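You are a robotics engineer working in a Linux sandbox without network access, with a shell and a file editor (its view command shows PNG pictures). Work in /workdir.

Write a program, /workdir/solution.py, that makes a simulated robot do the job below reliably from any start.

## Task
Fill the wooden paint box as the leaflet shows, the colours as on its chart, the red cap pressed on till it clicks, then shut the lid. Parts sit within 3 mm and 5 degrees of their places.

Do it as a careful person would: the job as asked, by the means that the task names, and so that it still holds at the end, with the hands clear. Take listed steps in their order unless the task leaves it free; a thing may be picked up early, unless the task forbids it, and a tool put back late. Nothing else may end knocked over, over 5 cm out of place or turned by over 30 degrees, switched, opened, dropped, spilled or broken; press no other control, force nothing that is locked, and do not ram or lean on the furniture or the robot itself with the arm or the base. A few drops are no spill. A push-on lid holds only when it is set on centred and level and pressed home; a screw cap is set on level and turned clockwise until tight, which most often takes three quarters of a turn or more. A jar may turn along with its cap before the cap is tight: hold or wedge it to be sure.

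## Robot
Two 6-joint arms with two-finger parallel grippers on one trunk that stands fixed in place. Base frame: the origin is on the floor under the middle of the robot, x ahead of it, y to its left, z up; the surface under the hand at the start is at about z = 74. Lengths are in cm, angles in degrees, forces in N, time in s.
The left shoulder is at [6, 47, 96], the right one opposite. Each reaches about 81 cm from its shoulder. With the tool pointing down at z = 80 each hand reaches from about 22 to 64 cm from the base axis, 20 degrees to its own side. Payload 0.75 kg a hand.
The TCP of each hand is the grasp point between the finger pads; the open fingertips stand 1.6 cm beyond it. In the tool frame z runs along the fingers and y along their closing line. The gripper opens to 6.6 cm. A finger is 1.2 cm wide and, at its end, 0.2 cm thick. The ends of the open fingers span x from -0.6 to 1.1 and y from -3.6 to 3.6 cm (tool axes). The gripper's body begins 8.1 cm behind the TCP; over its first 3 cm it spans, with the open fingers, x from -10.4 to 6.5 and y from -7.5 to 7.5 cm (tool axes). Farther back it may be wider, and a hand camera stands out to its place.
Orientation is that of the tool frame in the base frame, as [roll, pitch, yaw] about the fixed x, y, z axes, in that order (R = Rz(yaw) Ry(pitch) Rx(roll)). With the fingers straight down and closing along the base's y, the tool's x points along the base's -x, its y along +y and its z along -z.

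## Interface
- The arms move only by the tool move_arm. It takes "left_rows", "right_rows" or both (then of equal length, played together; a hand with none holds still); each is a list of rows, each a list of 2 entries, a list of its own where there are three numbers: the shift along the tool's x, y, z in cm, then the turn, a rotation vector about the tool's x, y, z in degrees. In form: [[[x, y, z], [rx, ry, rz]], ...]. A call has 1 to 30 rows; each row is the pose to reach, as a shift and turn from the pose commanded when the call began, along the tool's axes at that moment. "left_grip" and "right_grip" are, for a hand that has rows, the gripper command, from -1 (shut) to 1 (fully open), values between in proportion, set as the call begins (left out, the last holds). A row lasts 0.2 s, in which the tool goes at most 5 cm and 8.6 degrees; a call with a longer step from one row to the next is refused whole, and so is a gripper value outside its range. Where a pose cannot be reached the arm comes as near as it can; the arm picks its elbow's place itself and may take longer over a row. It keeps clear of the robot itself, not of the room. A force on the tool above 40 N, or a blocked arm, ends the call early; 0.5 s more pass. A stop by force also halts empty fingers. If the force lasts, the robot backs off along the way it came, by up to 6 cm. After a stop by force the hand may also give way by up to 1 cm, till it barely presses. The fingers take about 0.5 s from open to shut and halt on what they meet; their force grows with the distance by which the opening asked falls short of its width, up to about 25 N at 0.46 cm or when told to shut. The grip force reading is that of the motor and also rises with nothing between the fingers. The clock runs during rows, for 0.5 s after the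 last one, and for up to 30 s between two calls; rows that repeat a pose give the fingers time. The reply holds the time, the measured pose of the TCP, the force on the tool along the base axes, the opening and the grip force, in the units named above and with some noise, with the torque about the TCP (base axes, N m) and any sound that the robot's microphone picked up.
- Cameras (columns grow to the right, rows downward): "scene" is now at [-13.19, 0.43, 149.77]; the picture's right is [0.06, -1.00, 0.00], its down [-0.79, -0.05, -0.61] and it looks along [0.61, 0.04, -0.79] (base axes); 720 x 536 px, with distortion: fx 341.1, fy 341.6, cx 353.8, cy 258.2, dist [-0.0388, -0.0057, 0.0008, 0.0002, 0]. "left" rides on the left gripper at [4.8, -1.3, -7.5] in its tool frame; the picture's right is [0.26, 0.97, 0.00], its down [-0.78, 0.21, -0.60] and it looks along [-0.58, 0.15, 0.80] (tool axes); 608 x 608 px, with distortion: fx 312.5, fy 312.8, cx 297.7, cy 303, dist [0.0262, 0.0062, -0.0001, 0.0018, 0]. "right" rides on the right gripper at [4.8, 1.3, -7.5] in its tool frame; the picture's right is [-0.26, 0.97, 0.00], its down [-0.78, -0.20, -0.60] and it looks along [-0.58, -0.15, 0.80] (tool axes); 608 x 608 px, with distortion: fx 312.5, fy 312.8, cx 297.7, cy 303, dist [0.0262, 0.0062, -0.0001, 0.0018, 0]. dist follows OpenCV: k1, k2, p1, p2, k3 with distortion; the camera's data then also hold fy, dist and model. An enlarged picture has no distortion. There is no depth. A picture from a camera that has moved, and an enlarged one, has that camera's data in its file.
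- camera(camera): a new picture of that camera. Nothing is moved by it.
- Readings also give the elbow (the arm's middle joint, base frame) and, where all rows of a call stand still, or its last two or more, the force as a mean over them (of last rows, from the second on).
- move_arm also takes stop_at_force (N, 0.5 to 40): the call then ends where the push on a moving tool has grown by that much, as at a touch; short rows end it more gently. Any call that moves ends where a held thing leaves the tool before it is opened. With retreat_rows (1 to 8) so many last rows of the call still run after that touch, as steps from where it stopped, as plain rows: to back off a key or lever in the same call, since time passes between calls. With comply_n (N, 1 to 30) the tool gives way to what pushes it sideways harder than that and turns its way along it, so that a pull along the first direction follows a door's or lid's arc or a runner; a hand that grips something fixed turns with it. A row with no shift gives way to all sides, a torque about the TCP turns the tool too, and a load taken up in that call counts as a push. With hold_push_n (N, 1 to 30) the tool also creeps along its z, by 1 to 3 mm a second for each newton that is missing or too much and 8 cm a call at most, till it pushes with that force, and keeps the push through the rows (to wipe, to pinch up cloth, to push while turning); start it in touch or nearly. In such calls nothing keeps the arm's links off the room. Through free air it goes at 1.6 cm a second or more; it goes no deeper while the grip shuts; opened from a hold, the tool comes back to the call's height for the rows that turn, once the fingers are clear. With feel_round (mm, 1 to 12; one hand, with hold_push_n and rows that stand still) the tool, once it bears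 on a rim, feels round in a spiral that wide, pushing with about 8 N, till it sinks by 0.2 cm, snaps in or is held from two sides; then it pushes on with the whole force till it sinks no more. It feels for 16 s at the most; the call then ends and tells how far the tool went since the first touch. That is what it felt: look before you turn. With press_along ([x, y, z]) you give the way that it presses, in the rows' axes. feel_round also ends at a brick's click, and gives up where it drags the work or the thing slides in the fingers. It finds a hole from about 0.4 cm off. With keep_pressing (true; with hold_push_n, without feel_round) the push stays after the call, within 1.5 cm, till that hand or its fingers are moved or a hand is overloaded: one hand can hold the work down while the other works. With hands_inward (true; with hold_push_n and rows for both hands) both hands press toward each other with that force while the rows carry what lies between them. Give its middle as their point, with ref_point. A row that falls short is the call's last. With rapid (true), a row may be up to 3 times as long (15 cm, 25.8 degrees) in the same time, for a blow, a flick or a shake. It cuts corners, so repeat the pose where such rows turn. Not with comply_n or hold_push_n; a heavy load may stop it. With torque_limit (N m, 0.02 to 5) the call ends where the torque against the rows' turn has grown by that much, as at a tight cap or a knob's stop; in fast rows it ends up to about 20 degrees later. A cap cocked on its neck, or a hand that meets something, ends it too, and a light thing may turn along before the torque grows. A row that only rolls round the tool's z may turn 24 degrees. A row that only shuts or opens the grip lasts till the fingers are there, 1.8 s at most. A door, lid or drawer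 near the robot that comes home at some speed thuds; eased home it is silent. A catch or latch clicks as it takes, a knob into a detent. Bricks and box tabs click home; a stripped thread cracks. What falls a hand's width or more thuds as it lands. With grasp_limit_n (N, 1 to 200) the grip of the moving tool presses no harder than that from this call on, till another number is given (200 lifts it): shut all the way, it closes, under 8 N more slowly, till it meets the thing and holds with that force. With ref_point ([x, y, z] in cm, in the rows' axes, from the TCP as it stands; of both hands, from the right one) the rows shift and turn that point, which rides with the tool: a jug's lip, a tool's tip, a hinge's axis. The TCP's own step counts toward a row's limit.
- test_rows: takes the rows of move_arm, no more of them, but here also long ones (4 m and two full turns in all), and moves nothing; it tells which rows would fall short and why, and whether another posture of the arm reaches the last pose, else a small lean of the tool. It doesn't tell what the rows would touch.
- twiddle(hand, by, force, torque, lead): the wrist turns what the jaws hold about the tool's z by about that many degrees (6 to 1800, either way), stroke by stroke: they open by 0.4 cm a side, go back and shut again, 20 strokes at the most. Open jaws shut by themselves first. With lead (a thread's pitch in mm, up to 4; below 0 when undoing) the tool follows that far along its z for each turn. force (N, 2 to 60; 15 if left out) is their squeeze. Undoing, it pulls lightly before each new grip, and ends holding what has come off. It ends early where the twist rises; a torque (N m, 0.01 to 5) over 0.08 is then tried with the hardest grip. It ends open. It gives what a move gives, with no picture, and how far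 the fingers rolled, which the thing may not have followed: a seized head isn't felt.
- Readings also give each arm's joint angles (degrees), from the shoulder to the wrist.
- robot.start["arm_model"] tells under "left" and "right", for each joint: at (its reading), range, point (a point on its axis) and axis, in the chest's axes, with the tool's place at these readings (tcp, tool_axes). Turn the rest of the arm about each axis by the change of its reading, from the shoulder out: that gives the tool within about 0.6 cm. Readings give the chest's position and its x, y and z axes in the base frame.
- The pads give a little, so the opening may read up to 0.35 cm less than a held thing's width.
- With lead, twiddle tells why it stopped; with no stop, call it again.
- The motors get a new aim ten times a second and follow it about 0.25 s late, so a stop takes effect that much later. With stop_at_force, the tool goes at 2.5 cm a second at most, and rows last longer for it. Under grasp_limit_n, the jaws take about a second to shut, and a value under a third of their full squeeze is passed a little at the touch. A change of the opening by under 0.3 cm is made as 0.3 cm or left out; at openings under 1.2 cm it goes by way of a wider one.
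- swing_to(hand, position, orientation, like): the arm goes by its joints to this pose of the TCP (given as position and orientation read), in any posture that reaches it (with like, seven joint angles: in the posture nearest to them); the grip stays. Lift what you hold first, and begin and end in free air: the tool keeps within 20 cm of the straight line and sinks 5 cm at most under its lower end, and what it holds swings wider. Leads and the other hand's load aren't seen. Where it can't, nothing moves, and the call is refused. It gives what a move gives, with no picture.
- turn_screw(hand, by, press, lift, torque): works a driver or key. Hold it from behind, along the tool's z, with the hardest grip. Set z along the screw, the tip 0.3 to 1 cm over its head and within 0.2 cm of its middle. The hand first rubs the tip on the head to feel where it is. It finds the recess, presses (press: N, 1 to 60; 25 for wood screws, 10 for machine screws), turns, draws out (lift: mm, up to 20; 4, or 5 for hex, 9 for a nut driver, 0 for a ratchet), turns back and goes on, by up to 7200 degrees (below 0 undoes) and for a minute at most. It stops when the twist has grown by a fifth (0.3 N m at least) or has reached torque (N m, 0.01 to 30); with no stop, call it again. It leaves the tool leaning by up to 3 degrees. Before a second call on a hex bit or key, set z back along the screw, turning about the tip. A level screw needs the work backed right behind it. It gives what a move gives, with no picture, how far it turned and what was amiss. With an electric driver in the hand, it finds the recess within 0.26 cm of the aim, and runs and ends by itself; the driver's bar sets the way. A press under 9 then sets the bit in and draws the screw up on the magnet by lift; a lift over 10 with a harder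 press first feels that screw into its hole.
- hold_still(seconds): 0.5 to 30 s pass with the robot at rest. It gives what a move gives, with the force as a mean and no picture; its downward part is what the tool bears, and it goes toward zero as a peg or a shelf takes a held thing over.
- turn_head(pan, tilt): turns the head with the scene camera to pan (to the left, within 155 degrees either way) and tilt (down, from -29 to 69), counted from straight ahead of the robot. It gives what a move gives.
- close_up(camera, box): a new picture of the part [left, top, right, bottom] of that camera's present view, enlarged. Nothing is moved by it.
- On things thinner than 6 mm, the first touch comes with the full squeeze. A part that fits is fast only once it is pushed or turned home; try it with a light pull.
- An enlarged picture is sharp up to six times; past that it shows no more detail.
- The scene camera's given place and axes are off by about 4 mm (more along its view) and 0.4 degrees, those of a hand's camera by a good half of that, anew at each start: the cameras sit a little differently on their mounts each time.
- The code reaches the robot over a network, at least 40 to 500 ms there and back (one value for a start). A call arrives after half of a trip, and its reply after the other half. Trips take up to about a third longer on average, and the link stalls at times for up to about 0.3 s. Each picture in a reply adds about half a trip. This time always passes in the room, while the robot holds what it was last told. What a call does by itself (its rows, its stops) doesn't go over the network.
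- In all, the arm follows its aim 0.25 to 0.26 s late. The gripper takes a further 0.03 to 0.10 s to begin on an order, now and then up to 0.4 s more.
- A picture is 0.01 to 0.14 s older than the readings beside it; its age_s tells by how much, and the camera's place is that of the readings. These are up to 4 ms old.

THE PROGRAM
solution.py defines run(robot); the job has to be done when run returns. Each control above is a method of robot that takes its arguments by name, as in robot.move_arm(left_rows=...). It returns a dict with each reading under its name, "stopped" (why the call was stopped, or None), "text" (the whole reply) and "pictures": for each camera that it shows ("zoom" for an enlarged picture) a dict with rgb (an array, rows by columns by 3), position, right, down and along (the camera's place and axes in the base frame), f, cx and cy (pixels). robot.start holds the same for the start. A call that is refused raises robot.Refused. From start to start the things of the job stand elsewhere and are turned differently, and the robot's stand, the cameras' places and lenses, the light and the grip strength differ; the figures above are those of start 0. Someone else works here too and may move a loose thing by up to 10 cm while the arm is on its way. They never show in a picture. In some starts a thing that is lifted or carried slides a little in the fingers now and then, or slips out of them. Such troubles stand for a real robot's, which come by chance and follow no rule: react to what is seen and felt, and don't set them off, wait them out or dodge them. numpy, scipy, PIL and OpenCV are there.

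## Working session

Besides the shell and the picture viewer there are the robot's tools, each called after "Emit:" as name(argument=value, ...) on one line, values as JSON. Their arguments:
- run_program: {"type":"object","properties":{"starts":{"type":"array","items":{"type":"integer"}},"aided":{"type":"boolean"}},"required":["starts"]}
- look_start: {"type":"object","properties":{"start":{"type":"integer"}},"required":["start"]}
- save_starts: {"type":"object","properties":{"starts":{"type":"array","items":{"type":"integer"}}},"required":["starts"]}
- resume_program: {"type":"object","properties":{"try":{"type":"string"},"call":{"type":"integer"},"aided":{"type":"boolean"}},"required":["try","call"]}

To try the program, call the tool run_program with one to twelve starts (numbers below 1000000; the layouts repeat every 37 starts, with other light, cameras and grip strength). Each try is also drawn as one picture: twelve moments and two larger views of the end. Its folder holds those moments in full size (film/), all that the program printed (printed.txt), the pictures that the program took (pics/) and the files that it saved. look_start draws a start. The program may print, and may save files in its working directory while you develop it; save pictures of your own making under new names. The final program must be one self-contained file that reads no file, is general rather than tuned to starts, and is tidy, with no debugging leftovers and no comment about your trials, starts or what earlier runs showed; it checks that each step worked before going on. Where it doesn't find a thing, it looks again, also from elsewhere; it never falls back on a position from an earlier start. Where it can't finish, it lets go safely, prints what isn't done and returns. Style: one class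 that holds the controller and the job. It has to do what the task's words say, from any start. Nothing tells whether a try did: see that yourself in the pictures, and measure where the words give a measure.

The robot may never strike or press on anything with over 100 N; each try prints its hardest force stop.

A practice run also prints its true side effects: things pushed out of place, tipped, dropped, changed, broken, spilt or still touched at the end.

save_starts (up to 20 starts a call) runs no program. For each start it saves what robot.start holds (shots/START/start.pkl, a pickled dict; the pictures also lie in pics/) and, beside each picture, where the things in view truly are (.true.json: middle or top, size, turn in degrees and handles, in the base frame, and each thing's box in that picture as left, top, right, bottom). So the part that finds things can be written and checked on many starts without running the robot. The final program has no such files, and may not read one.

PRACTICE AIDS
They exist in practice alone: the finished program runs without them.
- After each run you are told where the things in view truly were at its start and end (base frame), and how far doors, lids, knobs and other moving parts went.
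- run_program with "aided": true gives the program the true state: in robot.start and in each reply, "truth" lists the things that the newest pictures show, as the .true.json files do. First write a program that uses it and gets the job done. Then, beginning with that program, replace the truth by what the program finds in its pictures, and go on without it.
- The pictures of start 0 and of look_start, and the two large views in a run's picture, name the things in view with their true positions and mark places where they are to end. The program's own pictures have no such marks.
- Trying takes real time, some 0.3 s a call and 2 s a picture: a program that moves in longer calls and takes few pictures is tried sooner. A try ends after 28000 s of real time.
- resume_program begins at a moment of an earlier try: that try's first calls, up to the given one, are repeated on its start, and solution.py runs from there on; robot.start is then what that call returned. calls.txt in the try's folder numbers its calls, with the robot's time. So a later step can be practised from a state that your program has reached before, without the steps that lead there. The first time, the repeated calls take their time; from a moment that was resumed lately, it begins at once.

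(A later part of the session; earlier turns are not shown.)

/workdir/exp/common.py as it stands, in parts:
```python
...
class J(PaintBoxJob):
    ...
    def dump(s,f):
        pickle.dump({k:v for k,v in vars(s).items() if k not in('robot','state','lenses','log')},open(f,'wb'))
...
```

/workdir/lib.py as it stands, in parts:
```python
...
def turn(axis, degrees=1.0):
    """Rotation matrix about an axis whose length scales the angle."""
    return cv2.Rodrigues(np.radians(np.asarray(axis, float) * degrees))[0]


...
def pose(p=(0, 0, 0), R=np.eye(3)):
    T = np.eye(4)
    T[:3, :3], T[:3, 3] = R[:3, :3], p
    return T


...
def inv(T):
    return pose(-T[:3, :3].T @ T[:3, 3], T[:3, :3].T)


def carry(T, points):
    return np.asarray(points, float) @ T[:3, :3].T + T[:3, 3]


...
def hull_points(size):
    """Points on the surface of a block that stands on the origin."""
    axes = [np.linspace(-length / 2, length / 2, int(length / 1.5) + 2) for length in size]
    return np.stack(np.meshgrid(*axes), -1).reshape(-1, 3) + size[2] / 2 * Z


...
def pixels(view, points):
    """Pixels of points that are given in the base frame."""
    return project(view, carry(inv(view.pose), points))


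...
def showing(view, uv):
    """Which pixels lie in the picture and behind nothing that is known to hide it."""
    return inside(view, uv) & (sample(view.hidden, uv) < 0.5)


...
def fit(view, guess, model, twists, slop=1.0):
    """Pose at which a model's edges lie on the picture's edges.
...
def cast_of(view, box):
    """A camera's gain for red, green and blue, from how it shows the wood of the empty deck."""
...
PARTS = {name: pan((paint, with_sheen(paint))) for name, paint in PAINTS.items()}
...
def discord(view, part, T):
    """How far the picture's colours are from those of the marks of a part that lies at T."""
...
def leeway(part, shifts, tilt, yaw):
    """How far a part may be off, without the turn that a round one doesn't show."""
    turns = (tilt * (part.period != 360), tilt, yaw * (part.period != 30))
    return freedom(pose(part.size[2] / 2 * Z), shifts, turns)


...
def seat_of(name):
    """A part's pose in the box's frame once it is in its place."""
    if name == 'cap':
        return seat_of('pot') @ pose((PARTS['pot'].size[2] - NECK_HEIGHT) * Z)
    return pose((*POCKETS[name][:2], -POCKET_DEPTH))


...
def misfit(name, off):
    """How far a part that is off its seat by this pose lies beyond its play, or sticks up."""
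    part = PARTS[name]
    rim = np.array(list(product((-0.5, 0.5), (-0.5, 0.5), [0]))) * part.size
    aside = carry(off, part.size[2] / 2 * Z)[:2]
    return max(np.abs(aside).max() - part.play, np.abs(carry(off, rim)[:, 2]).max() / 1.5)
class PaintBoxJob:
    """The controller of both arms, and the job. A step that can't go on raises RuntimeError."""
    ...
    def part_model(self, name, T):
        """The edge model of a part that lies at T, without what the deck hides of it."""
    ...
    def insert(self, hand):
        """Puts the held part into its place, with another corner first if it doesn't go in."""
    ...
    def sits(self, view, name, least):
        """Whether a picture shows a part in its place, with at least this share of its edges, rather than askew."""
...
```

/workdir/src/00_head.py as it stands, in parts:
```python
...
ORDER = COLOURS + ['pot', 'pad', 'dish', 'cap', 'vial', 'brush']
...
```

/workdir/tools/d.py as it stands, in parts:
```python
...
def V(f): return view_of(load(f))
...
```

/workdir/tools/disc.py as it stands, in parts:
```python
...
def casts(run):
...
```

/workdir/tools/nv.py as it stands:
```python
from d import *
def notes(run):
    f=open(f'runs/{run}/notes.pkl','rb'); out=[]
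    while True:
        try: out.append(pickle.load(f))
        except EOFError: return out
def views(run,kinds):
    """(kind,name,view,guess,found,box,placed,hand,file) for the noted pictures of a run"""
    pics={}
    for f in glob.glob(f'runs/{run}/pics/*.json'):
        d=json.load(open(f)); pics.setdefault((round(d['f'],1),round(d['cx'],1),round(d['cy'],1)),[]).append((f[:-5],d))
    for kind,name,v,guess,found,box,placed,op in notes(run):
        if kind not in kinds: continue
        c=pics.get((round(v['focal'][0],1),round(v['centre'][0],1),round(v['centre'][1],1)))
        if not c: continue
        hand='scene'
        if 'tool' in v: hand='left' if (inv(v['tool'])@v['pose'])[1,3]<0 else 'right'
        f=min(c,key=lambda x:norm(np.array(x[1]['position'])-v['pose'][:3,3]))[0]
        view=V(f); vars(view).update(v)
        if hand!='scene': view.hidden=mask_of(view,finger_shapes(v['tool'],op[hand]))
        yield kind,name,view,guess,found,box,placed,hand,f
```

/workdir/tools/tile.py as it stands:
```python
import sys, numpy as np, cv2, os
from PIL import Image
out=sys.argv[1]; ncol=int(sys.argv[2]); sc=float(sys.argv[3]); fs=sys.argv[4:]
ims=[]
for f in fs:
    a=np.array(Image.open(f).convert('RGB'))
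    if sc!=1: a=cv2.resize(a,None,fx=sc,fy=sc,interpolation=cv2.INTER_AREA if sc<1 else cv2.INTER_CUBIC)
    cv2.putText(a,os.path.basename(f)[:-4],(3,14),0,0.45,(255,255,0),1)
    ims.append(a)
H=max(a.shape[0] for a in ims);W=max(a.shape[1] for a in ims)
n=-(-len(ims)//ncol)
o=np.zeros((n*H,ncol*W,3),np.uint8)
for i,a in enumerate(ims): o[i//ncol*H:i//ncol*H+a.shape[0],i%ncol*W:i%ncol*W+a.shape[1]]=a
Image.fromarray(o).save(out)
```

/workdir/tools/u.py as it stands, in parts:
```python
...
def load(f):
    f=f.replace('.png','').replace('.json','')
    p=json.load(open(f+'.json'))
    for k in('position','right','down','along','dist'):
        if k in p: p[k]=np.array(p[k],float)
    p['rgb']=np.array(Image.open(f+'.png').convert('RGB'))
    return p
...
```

```bash
cd /workdir; sed -n '/ERR cap the cap has moved/,$p' runs/040_start1017/log.txt | grep -vE " (over|settled|pushed|sunk|seat|load|grip|box|got) " | grep -vE "(snug|seated) (yellow|orange|red|pink|purple|blue|teal|green|beige|brown|grey|black|pad|dish)" | cut -c1-180 | head -90
```

```text
1010.3 #687 ERR cap the cap has moved
1027.2 #694 merit cap -0.39 [31.39 -7.98 75.  ] tilt 0 | -0.40 [31.71 -4.92 74.98] tilt 0 |
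1027.2 #694 merit cap -0.38 [34.16 -6.16 75.28] tilt 42 | -0.39 [31.39 -7.98 75.  ] tilt 0 | -0.40 [31.71 -4.92 74.98] tilt 0 |
1033.9 #703 merit cap -0.35 [ 33.86 -15.65  75.02] tilt 0 | -0.41 [ 49.33 -15.86  75.  ] tilt 0 | -0.42 [ 30.48 -15.81  74.99] tilt 0 |
1033.9 #703 merit cap -0.07 [ 51.22 -49.57  75.3 ] tilt 30 | -0.19 [ 53.54 -25.66  75.47] tilt 49 | -0.30 [33.02  7.13 74.89] tilt 15 |
1047.0 #706 merit cap -0.59 [ 45.61 -10.44  75.27] tilt 30 |
1054.4 #709 merit cap -0.40 [31.5  -8.03 75.01] tilt 0 | -0.41 [31.82 -5.09 75.01] tilt 0 | -0.44 [32.04  0.58 75.01] tilt 0 |
1054.4 #709 merit cap -0.40 [31.5  -8.03 75.01] tilt 0 | -0.41 [31.81 -5.22 74.93] tilt 15 | -0.41 [31.82 -5.09 75.01] tilt 0 |
1064.7 #712 merit cap -0.38 [ 45.03 -19.21  75.11] tilt 0 | -0.47 [ 44.36 -15.63  75.02] tilt 0 | -0.58 [ 37.93 -19.67  74.99] tilt 0 |
1064.7 #712 merit cap -0.38 [ 45.03 -19.21  75.11] tilt 0 | -0.46 [ 45.09 -19.31  74.96] tilt 15 | -0.46 [ 44.56 -18.67  75.29] tilt 30 |
1075.2 #715 merit cap -0.45 [ 30.14 -19.28  74.99] tilt 0 | -0.52 [ 30.05 -21.17  74.97] tilt 0 | -0.53 [ 30.15 -23.49  75.02] tilt 0 |
1075.2 #715 merit cap -0.45 [ 30.24 -15.93  74.91] tilt 15 | -0.45 [ 30.14 -19.28  74.99] tilt 0 | -0.52 [ 30.05 -21.17  74.97] tilt 0 |
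1099.4 #723 merit cap -0.31 [33.01  6.68 75.01] tilt 0 | -0.35 [32.97 10.15 75.01] tilt 0 | -0.40 [32.35  3.28 74.99] tilt 0 |
1099.4 #723 merit cap -0.31 [33.01  6.68 75.01] tilt 0 | -0.35 [33.08  6.81 75.28] tilt 30 | -0.35 [32.97 10.15 75.01] tilt 0 |
1116.7 #727 merit cap -0.53 [47.76 -0.11 75.01] tilt 0 | -0.57 [47.89  2.48 75.01] tilt 0 | -1.00 [57.05 -3.94 74.98] tilt 0 |
1116.7 #727 merit cap -0.53 [47.76 -0.11 75.01] tilt 0 | -0.57 [47.89  2.48 75.01] tilt 0 | -0.74 [48.09  1.61 75.  ] tilt 180 |
1124.5 #730 merit cap -0.33 [ 50.73 -20.19  74.99] tilt 0 | -0.35 [ 56.09 -16.47  74.97] tilt 0 | -0.36 [ 56.32 -23.6   74.97] tilt 0 |
1124.5 #730 merit cap -0.33 [ 50.73 -20.19  74.99] tilt 0 | -0.33 [ 50.7  -20.43  74.89] tilt 15 | -0.35 [ 56.09 -16.47  74.97] tilt 0 |
1142.4 #734 merit cap -0.52 [48.11  3.17 75.  ] tilt 0 | -0.55 [48.29  9.75 75.02] tilt 0 | -1.11 [48.29 12.99 74.97] tilt 0 |
1142.4 #734 merit cap -0.52 [48.11  3.17 75.  ] tilt 0 | -0.52 [47.81 13.95 75.27] tilt 30 | -0.54 [47.83  8.91 75.01] tilt 17 |
1151.3 #737 merit cap -0.51 [ 46.42 -24.71  74.99] tilt 0 | -0.55 [ 41.88 -24.63  75.  ] tilt 0 | -0.57 [ 38.48 -24.86  75.  ] tilt 0 |
1151.3 #737 merit cap -0.44 [ 45.75 -24.07  75.25] tilt 30 | -0.51 [ 46.42 -24.71  74.99] tilt 0 | -0.55 [ 41.88 -24.63  75.  ] tilt 0 |
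1158.5 #740 merit cap -0.43 [ 30.17 -30.92  75.02] tilt 0 | -0.47 [ 30.11 -24.93  74.98] tilt 0 | -0.48 [ 30.08 -28.72  75.  ] tilt 0 |
1158.5 #740 merit cap -0.43 [ 30.17 -30.92  75.02] tilt 0 | -0.47 [ 30.11 -24.93  74.98] tilt 0 | -0.48 [ 30.08 -28.72  75.  ] tilt 0 |
1166.8 #743 merit cap -0.98 [45.02 20.56 74.99] tilt 0 | -1.09 [44.38 23.61 75.02] tilt 0 | -1.10 [37.54 23.59 75.03] tilt 0 |
1166.8 #743 merit cap -0.96 [35.34 20.51 74.89] tilt 15 | -0.98 [46.69 20.58 74.88] tilt 15 | -0.98 [45.02 20.56 74.99] tilt 0 |
1173.5 #746 merit cap -0.64 [25.01 19.06 74.99] tilt 0 | -0.65 [23.44 21.69 75.  ] tilt 0 | -0.68 [25.14 25.22 74.99] tilt 0 |
1173.5 #746 merit cap -0.63 [22.11 21.57 75.28] tilt 30 | -0.64 [25.01 19.06 74.99] tilt 0 | -0.65 [23.44 21.69 75.  ] tilt 0 |
1181.8 #749 merit cap -0.29 [ 51.52 -23.61  74.95] tilt 32 | -0.50 [ 51.57 -29.49  75.01] tilt 0 | -0.51 [ 52.63 -31.27  74.97] tilt 0 |
1181.8 #749 merit cap -0.29 [ 51.52 -23.61  74.95] tilt 32 | -0.34 [ 52.64 -27.74  75.26] tilt 30 | -0.35 [ 53.9  -25.9   75.26] tilt 30 |
1189.2 #752 merit cap -0.89 [50.19 20.87 74.96] tilt 11 | -1.01 [55.44 24.21 75.01] tilt 0 | -1.09 [51.9  23.82 75.03] tilt 0 |
1189.2 #752 merit cap -0.89 [50.19 20.87 74.96] tilt 11 | -0.98 [50.17 20.87 74.87] tilt 15 | -1.01 [55.44 24.21 75.01] tilt 0 |
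1199.5 #756 merit cap -0.46 [ 41.88 -45.99  75.02] tilt 0 | -0.51 [ 35.38 -46.01  75.  ] tilt 0 | -0.53 [ 44.99 -45.96  75.  ] tilt 0 |
1199.5 #756 merit cap -0.46 [ 41.88 -45.99  75.02] tilt 0 | -0.51 [ 35.38 -46.01  75.  ] tilt 0 | -0.52 [ 41.75 -46.05  75.27] tilt 30 |
1207.9 #759 merit cap -0.47 [ 30.3  -45.93  75.  ] tilt 0 | -0.47 [ 25.55 -48.85  75.  ] tilt 0 | -0.48 [ 35.14 -45.9   75.01] tilt 0 |
1207.9 #759 merit cap -0.47 [ 30.3  -45.93  75.  ] tilt 0 | -0.47 [ 27.17 -46.02  74.92] tilt 15 | -0.47 [ 25.55 -48.85  75.  ] tilt 0 |
1214.5 #762 merit cap -0.44 [ 50.37 -45.75  75.  ] tilt 0 | -0.46 [ 56.84 -48.19  75.03] tilt 0 | -0.48 [ 55.12 -45.73  75.  ] tilt 0 |
1214.5 #762 merit cap -0.43 [ 50.37 -48.48  75.29] tilt 30 | -0.44 [ 50.37 -45.75  75.  ] tilt 0 | -0.46 [ 56.84 -48.19  75.03] tilt 0 |
1226.3 #766 merit cap -1.01 [44.68 39.62 75.  ] tilt 0 | -1.02 [36.57 39.59 74.99] tilt 0 | -1.02 [39.27 39.6  75.  ] tilt 0 |
1226.3 #766 merit cap -1.01 [44.68 39.62 75.  ] tilt 0 | -1.02 [36.57 39.59 74.99] tilt 0 | -1.02 [39.27 39.6  75.  ] tilt 0 |
1235.6 #769 merit cap -0.60 [24.45 29.12 74.97] tilt 0 | -0.65 [24.46 37.8  74.98] tilt 0 | -0.66 [24.45 40.06 74.98] tilt 0 |
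1235.6 #769 merit cap -0.60 [24.45 29.12 74.97] tilt 0 | -0.65 [24.46 37.8  74.98] tilt 0 | -0.66 [24.45 40.06 74.98] tilt 0 |
1243.9 #772 merit cap -0.98 [55.69 40.23 75.  ] tilt 0 | -1.02 [55.5  30.02 75.02] tilt 0 | -1.08 [52.28 40.39 75.  ] tilt 0 |
1243.9 #772 merit cap -0.98 [55.69 40.23 75.  ] tilt 0 | -1.02 [55.5  30.02 75.02] tilt 0 | -1.05 [55.45 40.04 74.91] tilt 15 |
1250.8 #775 merit cap -0.42 [39.82 53.39 75.  ] tilt 0 | -0.43 [41.54 53.51 74.99] tilt 0 | -0.45 [44.63 53.5  74.99] tilt 0 |
1250.8 #775 merit cap -0.42 [39.82 53.39 75.  ] tilt 0 | -0.43 [41.54 53.51 74.99] tilt 0 | -0.45 [44.63 53.5  74.99] tilt 0 |
1257.5 #778 merit cap -0.47 [34.81 52.64 75.01] tilt 0 | -0.50 [30.1  52.62 74.97] tilt 0 | -0.50 [31.81 52.63 74.99] tilt 0 |
1257.5 #778 merit cap -0.47 [34.81 52.64 75.01] tilt 0 | -0.50 [30.1  52.62 74.97] tilt 0 | -0.50 [31.81 52.63 74.99] tilt 0 |
1264.1 #781 merit cap -0.35 [59.71 53.71 74.96] tilt 20 | -0.38 [49.9  53.69 74.97] tilt 0 | -0.44 [54.68 53.57 75.01] tilt 0 |
1264.1 #781 merit cap -0.35 [59.71 53.71 74.96] tilt 20 | -0.38 [49.9  53.69 74.97] tilt 0 | -0.44 [54.68 53.57 75.01] tilt 0 |
1264.1 #781 PLAN vial right az 180 lean -7 cost 0.6 stage None
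1278.0 #785 sight vial [-0.04 -0.07  0.28] [ 0.  -0.7 -0.1] met 0.73 n 269 disc 0.07 
1280.5 #788 sight vial [-0.01  0.01 -0.04] [ 0.   0.1 -0. ] met 0.71 n 259 disc 0.09 
1310.8 #816 seated vial [ 0.01 -0.02 -0.02] [0.  0.1 0.5] met 0.81 n 300 disc 0.09 
1310.8 #816 snug vial snug 0.81 loose 0.81 discord 0.09 [ 0.01 -0.02 -0.02] [0.  0.1 0.5]
1310.8 #816 PLAN brush right az 180 lean -7 cost 4.0 stage None
1316.2 #819 sight brush [-0.3  -0.36  0.82] [0.  0.7 0.5] met 0.75 n 163 disc 0.13 
1319.1 #822 sight brush [ 0.02 -0.02  0.02] [-0.   0.2 -0. ] met 0.70 n 151 disc 0.12 
1353.7 #847 seated brush [-0.03  0.02 -0.05] [ 0.   0.1 -0.1] met 0.68 n 143 disc 0.10 
1353.7 #847 snug brush snug 0.68 loose 0.68 discord 0.11 [-0.03  0.02 -0.05] [ 0.   0.1 -0.1]
1360.1 #850 seated pot [-0.04 -0.26 -0.06] [ 0.2  0.1 -0. ] met 0.33 n 131 disc 0.46 
1360.1 #850 snug pot snug 0.33 loose 0.33 discord 0.43 [-0.04 -0.26 -0.06] [ 0.2  0.1 -0. ]
1360.1 #850 seated vial [-0.03 -0.02 -0.02] [ 0.   0.1 -0.1] met 0.83 n 238 disc 0.03 
1360.1 #850 snug vial snug 0.83 loose 0.83 discord 0.03 [-0.03 -0.02 -0.02] [ 0.   0.1 -0.1]
1360.1 #850 seated brush [-0.06  0.12  0.03] [ 0.   0.5 -1.2] met 0.68 n 98 disc 0.05 
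1360.1 #850 snug brush snug 0.68 loose 0.68 discord 0.05 [-0.06  0.12  0.03] [ 0.   0.5 -1.2]
1372.3 #853 seated pot [-0.16 -0.05  0.  ] [0.1 0.1 0. ] met 0.25 n 109 disc 0.60 
1372.3 #853 snug pot snug 0.25 loose 0.25 discord 0.60 [-0.16 -0.05  0.  ] [0.1 0.1 0. ]
1372.3 #853 PLAN pot right az 90 lean -0 cost 16.9 stage None
1385.2 #857 sight pot [-0.25  1.1   1.1 ] [ 0.1 -0.2 -0. ] met 0.38 n 160 disc 0.60 
1385.2 #857 ERR pot the pot is not where it was
1402.0 #863 merit pot 0.74 [31.36  0.61 75.84] tilt 82 | 0.66 [31.15 -1.72 76.08] tilt 82 | 0.39 [34.26 -5.57 76.13] tilt 90 |
1402.0 #863 PLAN pot right az 180 lean -45 cost 14.6 stage None
1415.8 #867 sight pot [-0.17  0.37  0.01] [-1.  -0.6 -0. ] met 0.22 n 92 disc 0.24 tilt 83
1415.8 #867 ERR pot the pot is not where it was
1430.1 #873 merit pot 0.73 [32.32  3.55 76.21] tilt 83 | 0.61 [34.76  1.8  76.29] tilt 81 | 0.44 [32.    1.69 76.07] tilt 90 |
1460.2 #882 PLAN pot left az 0 lean -45 cost inf stage None
1460.2 #882 ERR pot no hold was found for the pot
1496.8 #888 merit pot 0.64 [31.59  3.34 76.  ] tilt 83 | 0.58 [31.35  1.32 75.86] tilt 82 | 0.54 [32.11  7.8  75.79] tilt 86 |
1496.8 #888 PLAN pot right az 180 lean -45 cost 17.8 stage None
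1512.5 #892 sight pot [-0.27  0.7  -0.59] [ -0.2 -15.8   0. ] met 0.26 n 97 disc 0.24 tilt 98
1512.5 #892 ERR pot the pot is not where it was
1533.5 #900 merit pot 0.50 [31.86  3.49 76.16] tilt 80 | 0.09 [32.73  6.98 76.29] tilt 78 |
1533.5 #900 PLAN pot left az 0 lean -38 cost 13.2 stage None
1545.1 #904 sight pot [ 0.76  0.05 -0.15] [-0.7  8.6 -0. ] met 0.24 n 84 disc 0.28 tilt 88
1545.1 #904 ERR pot the pot is not where it was
1562.1 #911 merit pot 0.62 [32.11  1.6  76.08] tilt 90 |
1593.2 #920 PLAN pot left az 120 lean 68 cost 35.8 stage [52.87 18.29]
1623.6 #923 sight pot [-0.72  2.08 -0.02] [-0.5 -0.2 -0. ] met 0.48 n 139 disc 0.11 tilt 89
1623.6 #923 ERR pot the pot is not where it was
```

```bash
cd /workdir; grep -E "room|goal|stroke|got|PLAN|ERR|survey" runs/040_start1035/log.txt | cut -c1-150 | uniq | head -90
```

```text
   9.3 #6 room box [ 44.63 -13.76  75.7 ] [  0.    0.  -88.9] {'front': np.float64(35.000000000000036), 'right': np.float64(-29.759321483318878), 'lef
 115.1 #62 survey missing []
 115.1 #62 goal box [ 44.  -14.4] -95 12 51.9
 115.1 #62 goal box [ 44.  -10.5] -95 12 117.5
 115.1 #62 goal box [ 44.  -12.6] -110 12 58.9
 115.1 #62 goal box [ 44.  -11.9] -125 12 65.1
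 158.1 #69 stroke right [0.3  4.04 1.14] [ 0.3   4.35 -0.45] 3.3 4
 169.9 #77 got box [ 43.57 -14.47  75.7 ] [ -0.   -0.  -94.5] [ 44.   -14.43  75.7 ] [ -0.  -0. -95.]
 169.9 #85 survey missing []
 169.9 #85 PLAN yellow left az 90 lean -30 cost 7.9 stage None
 223.1 #111 PLAN orange left az 270 lean 22 cost 8.8 stage [38.87 -4.07]
 255.7 #133 PLAN orange right az 180 lean -7 cost 2.0 stage None
 294.9 #162 PLAN red left az 90 lean -22 cost 8.5 stage [38.72 -4.19]
 328.6 #183 PLAN red right az 180 lean -7 cost 1.4 stage None
 371.9 #214 PLAN pink left az 0 lean -15 cost 6.0 stage [38.52 -4.36]
 406.6 #238 PLAN pink right az 180 lean -7 cost 1.1 stage None
 444.8 #266 PLAN purple left az 0 lean -15 cost 6.5 stage [38.5  -4.37]
 479.8 #291 PLAN purple right az 180 lean -7 cost 1.0 stage None
 518.7 #320 PLAN blue left az 270 lean 22 cost 8.5 stage [38.51 -4.36]
 552.8 #343 PLAN blue right az 180 lean -7 cost 0.9 stage None
 592.6 #372 PLAN teal left az 0 lean -15 cost 3.2 stage None
 634.4 #401 PLAN green left az 0 lean -22 cost 4.9 stage None
 668.3 #428 PLAN beige left az 270 lean 38 cost 15.0 stage [38.37 -4.14]
 698.4 #447 PLAN beige right az 180 lean -0 cost 0.9 stage None
 736.5 #475 PLAN brown left az 90 lean -15 cost 6.2 stage [38.38 -4.2 ]
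 773.6 #498 PLAN brown right az 180 lean -0 cost 0.7 stage None
 813.2 #526 PLAN grey left az 90 lean -15 cost 6.7 stage [38.4 -4.2]
 849.2 #548 PLAN grey right az 180 lean -0 cost 0.6 stage None
 891.2 #578 PLAN black left az 90 lean -15 cost 6.1 stage [38.42 -4.18]
 930.0 #601 PLAN black right az 180 lean -0 cost 0.7 stage None
 972.7 #631 PLAN pot right az 180 lean -7 cost 0.3 stage None
1010.9 #660 PLAN pad right az 180 lean -0 cost 0.2 stage None
1044.9 #686 PLAN dish right az 180 lean 7 cost 0.7 stage None
1086.1 #714 PLAN cap right az 60 lean -0 cost 0.2 stage None
1125.8 #744 PLAN vial right az 180 lean -7 cost 0.9 stage None
1170.1 #776 PLAN brush right az 180 lean -0 cost 2.0 stage None
1232.3 #814 goal box [ 44.  -14.4] -95 12 235.5
1232.3 #814 goal box [ 44.  -10.5] -95 12 614.3
1232.3 #814 goal box [ 44.  -12.6] -110 12 186.0
1232.3 #814 goal box [ 44.  -11.9] -125 12 614.6
1240.8 #816 got box [ 43.19 -14.52  75.7 ] [ -0.   -0.  -92.7] [ 44.  -12.6  75.7] [  -0.   -0. -110.]
1240.8 #817 got box [ 43.19 -14.52  75.7 ] [ -0.   -0.  -92.7] [ 44.  -12.6  75.7] [  -0.   -0. -110.]
1240.8 #818 got box [ 43.19 -14.52  75.7 ] [ -0.   -0.  -92.7] [ 44.  -12.6  75.7] [  -0.   -0. -110.]
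1240.8 #819 got box [ 43.19 -14.52  75.7 ] [ -0.   -0.  -92.7] [ 44.  -12.6  75.7] [  -0.   -0. -110.]
1240.8 #820 got box [ 43.19 -14.52  75.7 ] [ -0.   -0.  -92.7] [ 44.  -12.6  75.7] [  -0.   -0. -110.]
1240.8 #821 got box [ 43.19 -14.52  75.7 ] [ -0.   -0.  -92.7] [ 44.  -12.6  75.7] [  -0.   -0. -110.]
1240.8 #822 got box [ 43.19 -14.52  75.7 ] [ -0.   -0.  -92.7] [ 44.  -12.6  75.7] [  -0.   -0. -110.]
1240.8 #823 got box [ 43.19 -14.52  75.7 ] [ -0.   -0.  -92.7] [ 44.  -12.6  75.7] [  -0.   -0. -110.]
1240.8 #823 PLAN brush left az 0 lean -45 cost inf stage None
1240.8 #823 ERR brush no hold was found for the brush
1240.8 #825 got box [ 43.19 -14.52  75.7 ] [ -0.   -0.  -92.7] [ 44.  -12.6  75.7] [  -0.   -0. -110.]
1240.8 #826 got box [ 43.19 -14.52  75.7 ] [ -0.   -0.  -92.7] [ 44.  -12.6  75.7] [  -0.   -0. -110.]
1240.8 #827 got box [ 43.19 -14.52  75.7 ] [ -0.   -0.  -92.7] [ 44.  -12.6  75.7] [  -0.   -0. -110.]
1240.8 #828 got box [ 43.19 -14.52  75.7 ] [ -0.   -0.  -92.7] [ 44.  -12.6  75.7] [  -0.   -0. -110.]
1240.8 #829 got box [ 43.19 -14.52  75.7 ] [ -0.   -0.  -92.7] [ 44.  -12.6  75.7] [  -0.   -0. -110.]
```

```bash
cd /workdir; sed -n '/PLAN brush/,$p' runs/040_start1035/log.txt | grep -vE " (goal|got) " | grep -vE "(snug|seated) (yellow|orange|red|pink|purple|blue|teal|green|beige|brown|grey|black|pad|dish)" | cut -c1-180 | head -50; r=runs/040_start1035; python3 tools/tile.py view/a.png 4 .65 $r/*brush*.jpg runs/040_start1017/n0850_seated_pot.jpg
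```

```text
1170.1 #776 PLAN brush right az 180 lean -0 cost 2.0 stage None
1176.3 #779 sight brush [-0.53 -0.79  0.98] [-0.   1.3  0.2] met 0.75 n 158 disc 0.14 
1179.4 #782 sight brush [-0.    0.01  0.01] [-0.  -0.   0.1] met 0.72 n 155 disc 0.12 
1181.9 #784 grip brush [ 0.03 -0.05  0.04] [ 0.2  0.1 -0. ]
1191.4 #789 load brush [-0.15  0.07  0.3 ] [-0.  -1.2  0.2] met 0.70 n 100 disc 0.12 
1191.4 #789 box box [ 0.   -0.02 -0.17] [-0.8  0.4 -0.1] met 0.95 n 329  
1193.7 #791 over brush (1, 1) corner [-0.34  0.    0.18] rot [0.1 3.  0.1] F [3.4, 3.0, -0.4] w 1.05 q [ 48.  40.  86.   6.  51. 140.] trim [-0.01 -0.   -0.06  0.07  0.34 -0.07]
1197.8 #795 settled brush (1, 1) corner [-0.29  0.01 -0.53] rot [-0.   2.7 -0.2] F [-7.8, -7.3, 4.8] w 1.05 q [ 48.  41.  85.   6.  50. 140.] trim [ 0.01  0.22 -0.07  0.07  0.22 -0
1199.0 #796 pushed brush (1, 1) corner [ 0.13  0.07 -0.74] rot [0.5 2.9 0.2] F [7.0, 12.3, -4.3] w 1.05 q [ 48.  40.  87.   5.  49. 140.] trim [ 0.01  0.22 -0.07  0.07  0.22 -0.02]
1200.4 #797 sunk brush (1, 1) corner [ 0.17  0.07 -0.79] rot [0.4 2.8 0.5] F [1.2, 5.3, 4.7] w 1.05 q [ 48.  40.  87.   5.  49. 140.] trim [ 0.01  0.22 -0.07  0.07  0.22 -0.02]
1202.6 #798 seat brush (1, 1) corner [ 0.15  0.1  -0.48] rot [-0.1 -0.2  0.4] F [-6.4, -8.0, 11.7] w 1.05 q [ 49.  42.  84.   3.  53. 142.] trim [ 0.01  0.22 -0.07  0.07  0.22 -0.0
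1211.9 #808 box box [ 0.08 -0.02 -0.  ] [-0.4 -0.1  0.1] met 0.89 n 505  
1211.9 #808 seated brush [ 0.05  0.07 -0.02] [ 0.   0.1 -0.5] met 0.63 n 137 disc 0.10 
1211.9 #808 snug brush snug 0.63 loose 0.63 discord 0.09 [ 0.05  0.07 -0.02] [ 0.   0.1 -0.5]
1217.5 #811 seated cap [-0.07 -0.14  0.15] [ 1.3 -0.6 -0. ] met 0.97 n 265 disc 0.11 
1217.5 #811 snug cap snug 0.85 loose 0.97 discord 0.11 [-0.07 -0.14  0.15] [ 1.3 -0.6 -0. ]
1217.5 #811 seated vial [0.05 0.04 0.01] [ 0.  -0.   0.1] met 0.81 n 214 disc 0.08 
1217.5 #811 snug vial snug 0.81 loose 0.81 discord 0.08 [0.05 0.04 0.01] [ 0.  -0.   0.1]
1217.5 #811 seated brush [0.03 0.11 0.03] [-0.   0.4 -0.9] met 0.62 n 85 disc 0.07 
1217.5 #811 snug brush snug 0.62 loose 0.62 discord 0.04 [0.03 0.11 0.03] [-0.   0.4 -0.9]
1232.3 #814 box box [-0.08  0.01  0.26] [ 0.2 -0.   0. ] met 0.95 n 501  
1232.3 #814 seated brush [0.04 0.13 0.02] [ 0.   0.4 -1.2] met 0.51 n 79 disc 0.06 
1232.3 #814 snug brush snug 0.51 loose 0.51 discord 0.07 [0.04 0.13 0.02] [ 0.   0.4 -1.2]
1240.8 #823 PLAN brush left az 0 lean -45 cost inf stage None
1240.8 #823 ERR brush no hold was found for the brush
1290.7 #833 box box [-0.05 -0.1   0.29] [ 0.1 -0.   0.2] met 1.00 n 362  
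1290.7 #833 seated brush [0.03 0.07 0.01] [ 0.   0.2 -1. ] met 0.59 n 115 disc 0.06 
1290.7 #833 snug brush snug 0.59 loose 0.59 discord 0.05 [0.03 0.07 0.01] [ 0.   0.2 -1. ]
1306.8 #838 box lid [ 0.01 -0.06  0.42] [ 1.6 -0.  -0. ] met 0.70 n 315  tilt 110
1317.0 #845 tab right 12 3.19
1319.6 #846 lid right [-0.24 -0.01 -0.13] [-0.3 -0.3 -0.2] 3.19
1322.2 #847 lid right [-0.48 -0.01 -0.24] [-0.2 -0.2  0.2] 3.19
1323.5 #848 lid right [-0.43 -0.02 -0.3 ] [-0.3 -0.2 -0.2] 3.19
1329.5 #854 box lid [ 0.01 -0.03 -0.19] [-1.7 -0.1  0. ] met 0.69 n 420  tilt 69
1337.8 #859 tab right 12 3.19
1340.4 #860 lid right [-0.39  0.03 -0.38] [-0.  -0.4  0.3] 3.19
1343.0 #861 lid right [ 0.33  0.13 -0.15] [-0.   0.3 -0. ] 3.19
1345.7 #862 lid right [ 0.33  0.16 -0.07] [0.1 0.3 0.1] 3.19
1348.3 #863 lid right [ 0.36  0.15 -0.02] [0.  0.5 0.1] 3.19
1350.9 #864 lid right [ 0.16  0.17 -0.17] [-0.3 -0.1  0.3] 3.19
1352.5 #865 lid right [-0.09  0.18 -0.34] [ 0.  -0.3  0.2] 3.19
1360.6 #873 box lid [-0.01  0.07  0.15] [ 0.1  0.  -0.4] met 0.82 n 585  
1360.6 #873 lid angle -0.13994885379818936 [ 43.45 -14.49  75.7 ] [  0.    0.  -92.9]
```

View /workdir/view/a.png

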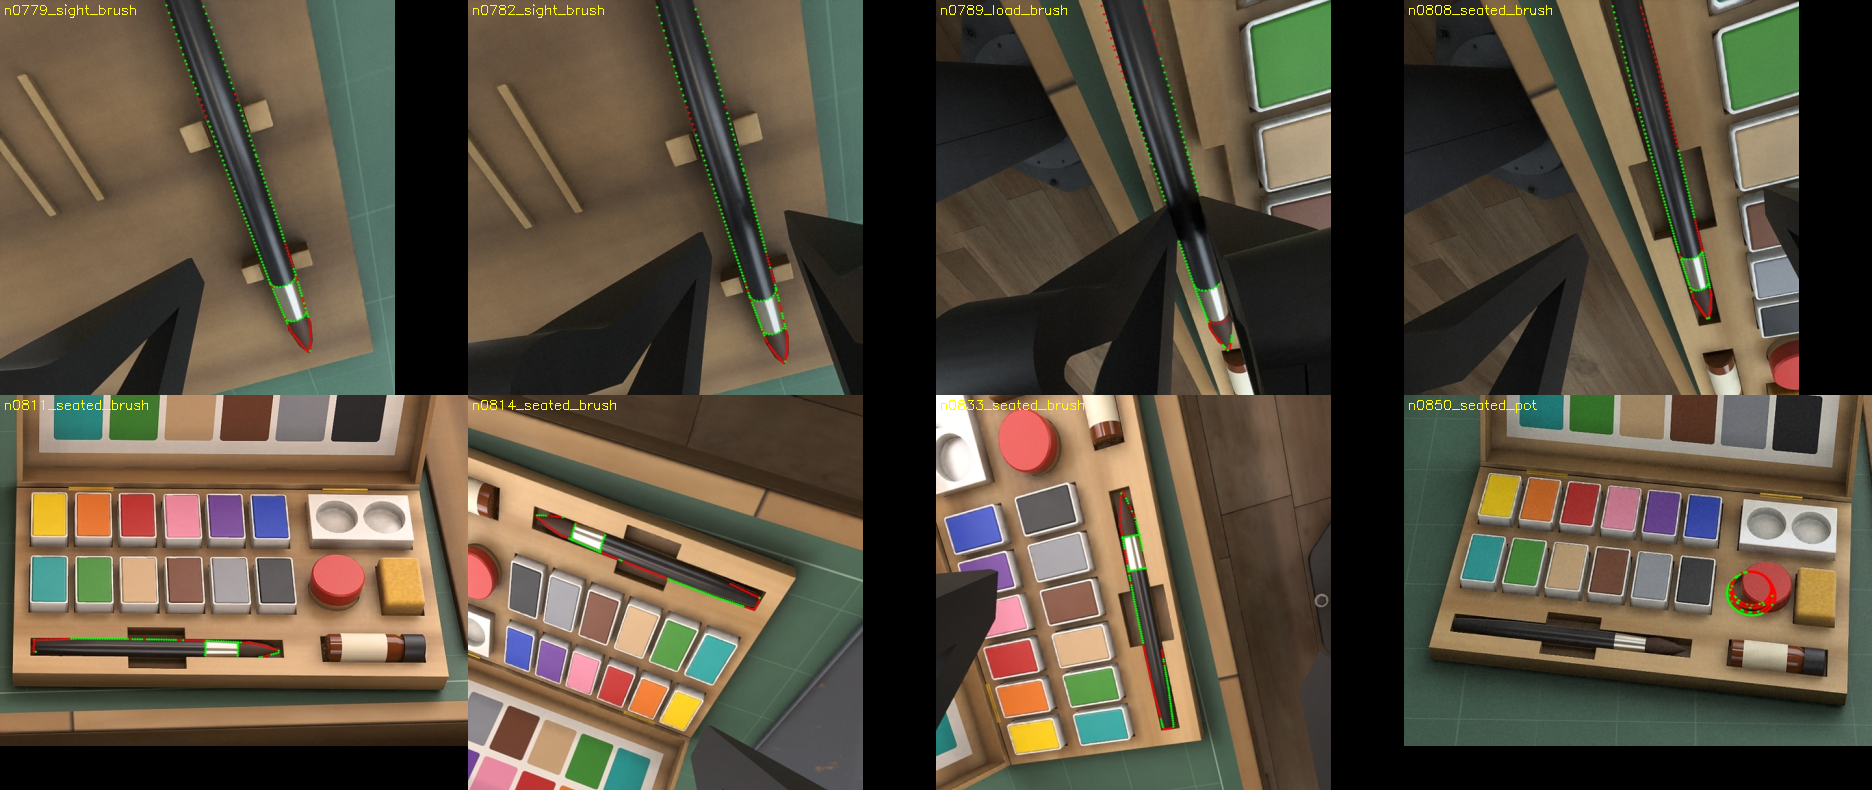

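```bash
cd /workdir; cat > tools/sits.py <<'E'
from nv import *
from disc import casts
from multiprocessing import Pool
import re
class R: start=pickle.load(open('shots/8/start.pkl','rb'))
def score(j,view,name):
    part, seat = PARTS[name], j.box @ seat_of(name)
    snug, *loose = (fit(view, seat, j.part_model(name, seat), leeway(part, *offs)) for offs in (
        ((0.04 + part.play, 0.08, 0.05), 0.4, 0.5), (0.1 + part.play, 3, 1.5), (0.15 + part.play, 10, 2)))
    found = max([snug] + [other for other in loose if other.met > snug.met + 0.1], key=lambda option: option.met)
    return found.met, misfit(name, inv(seat) @ found.pose), discord(view,part,found.pose)
def one(run):
    j=PaintBoxJob(R()); c=casts(run); rows=[]; rng=np.random.default_rng(0)
    l=[x for x in open(f'runs/{run}/log.txt') if ' room box' in x]
    a=[float(x) for x in re.findall(r'-?\d+\.?\d*(?:e-?\d+)?',l[0].split('room box')[1].split('{')[0])]; box=pose(a[:3],turn(a[3:6]))
    z=V(sorted(glob.glob(f'runs/{run}/pics/0[01]?_zoom.png'))[0][:-4]); c['scene']=z.cast=cast_of(z,box); j.box=box
    for name in ORDER: rows.append((run,'scene',name,False,*score(j,z,name)))
    for kind,name,view,guess,found,box,placed,hand,f in views(run,('seated',)):
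        view.cast=c[hand]; j.box=box
        rows.append((run,hand,name,True,*score(j,view,name),f))
        if hand!='scene':
            for o in ORDER:
                if o not in placed and o!=name and showing(view,pixels(view,[carry(box@seat_of(o),hull_points(PARTS[o].size))])).mean()>.6:
                    rows.append((run,hand,o,False,*score(j,view,o),f))
    return rows
if __name__=='__main__':
    cv2.setNumThreads(1)
    runs=[r for r in sorted(os.listdir('runs')) if r[:3] in sys.argv[1:]]
    with Pool(2) as p: rows=sum(p.map(one,runs),[])
    pickle.dump(rows,open('/tmp/sits.pkl','wb'))
E
time python3 tools/sits.py 034 037 040; cat > /tmp/s.py <<'E'
import sys; sys.path.insert(0,'/workdir/tools')
from d import *
rows=pickle.load(open('/tmp/sits.pkl','rb'))
for sc in (True,False):
  print('scene' if sc else 'hand')
  for name in ORDER:
    P=np.array([r[4:7] for r in rows if r[2]==name and r[3] and (r[1]=='scene')==sc and r[5]<.22 and not(r[0]=='040_start1017' and name in('pot','cap'))]).reshape(-1,3); N=np.array([r[4:7] for r in rows if r[2]==name and not r[3] and (r[1]=='scene')==sc and r[5]<.22]).reshape(-1,3)
    print(' %-7s'%name,'pos',len(P),'met',np.sort(P[:,0])[:2],'disc',np.sort(P[:,2])[-2:],'m-d',np.sort(P[:,0]-P[:,2])[:2],'| neg',len(N),'met',np.sort(N[:,0])[-2:],'m-d',np.sort(N[:,0]-N[:,2])[-2:])
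for r in rows:
    if r[3] and r[5]>.18: print(r[:3],np.round(r[4:7],2),r[7][-12:])
E
python3 /tmp/s.py
```

```text
Still running in the background as job /tmp/bash_jobs.1000/26feb4674a8b (pid 12044).
```

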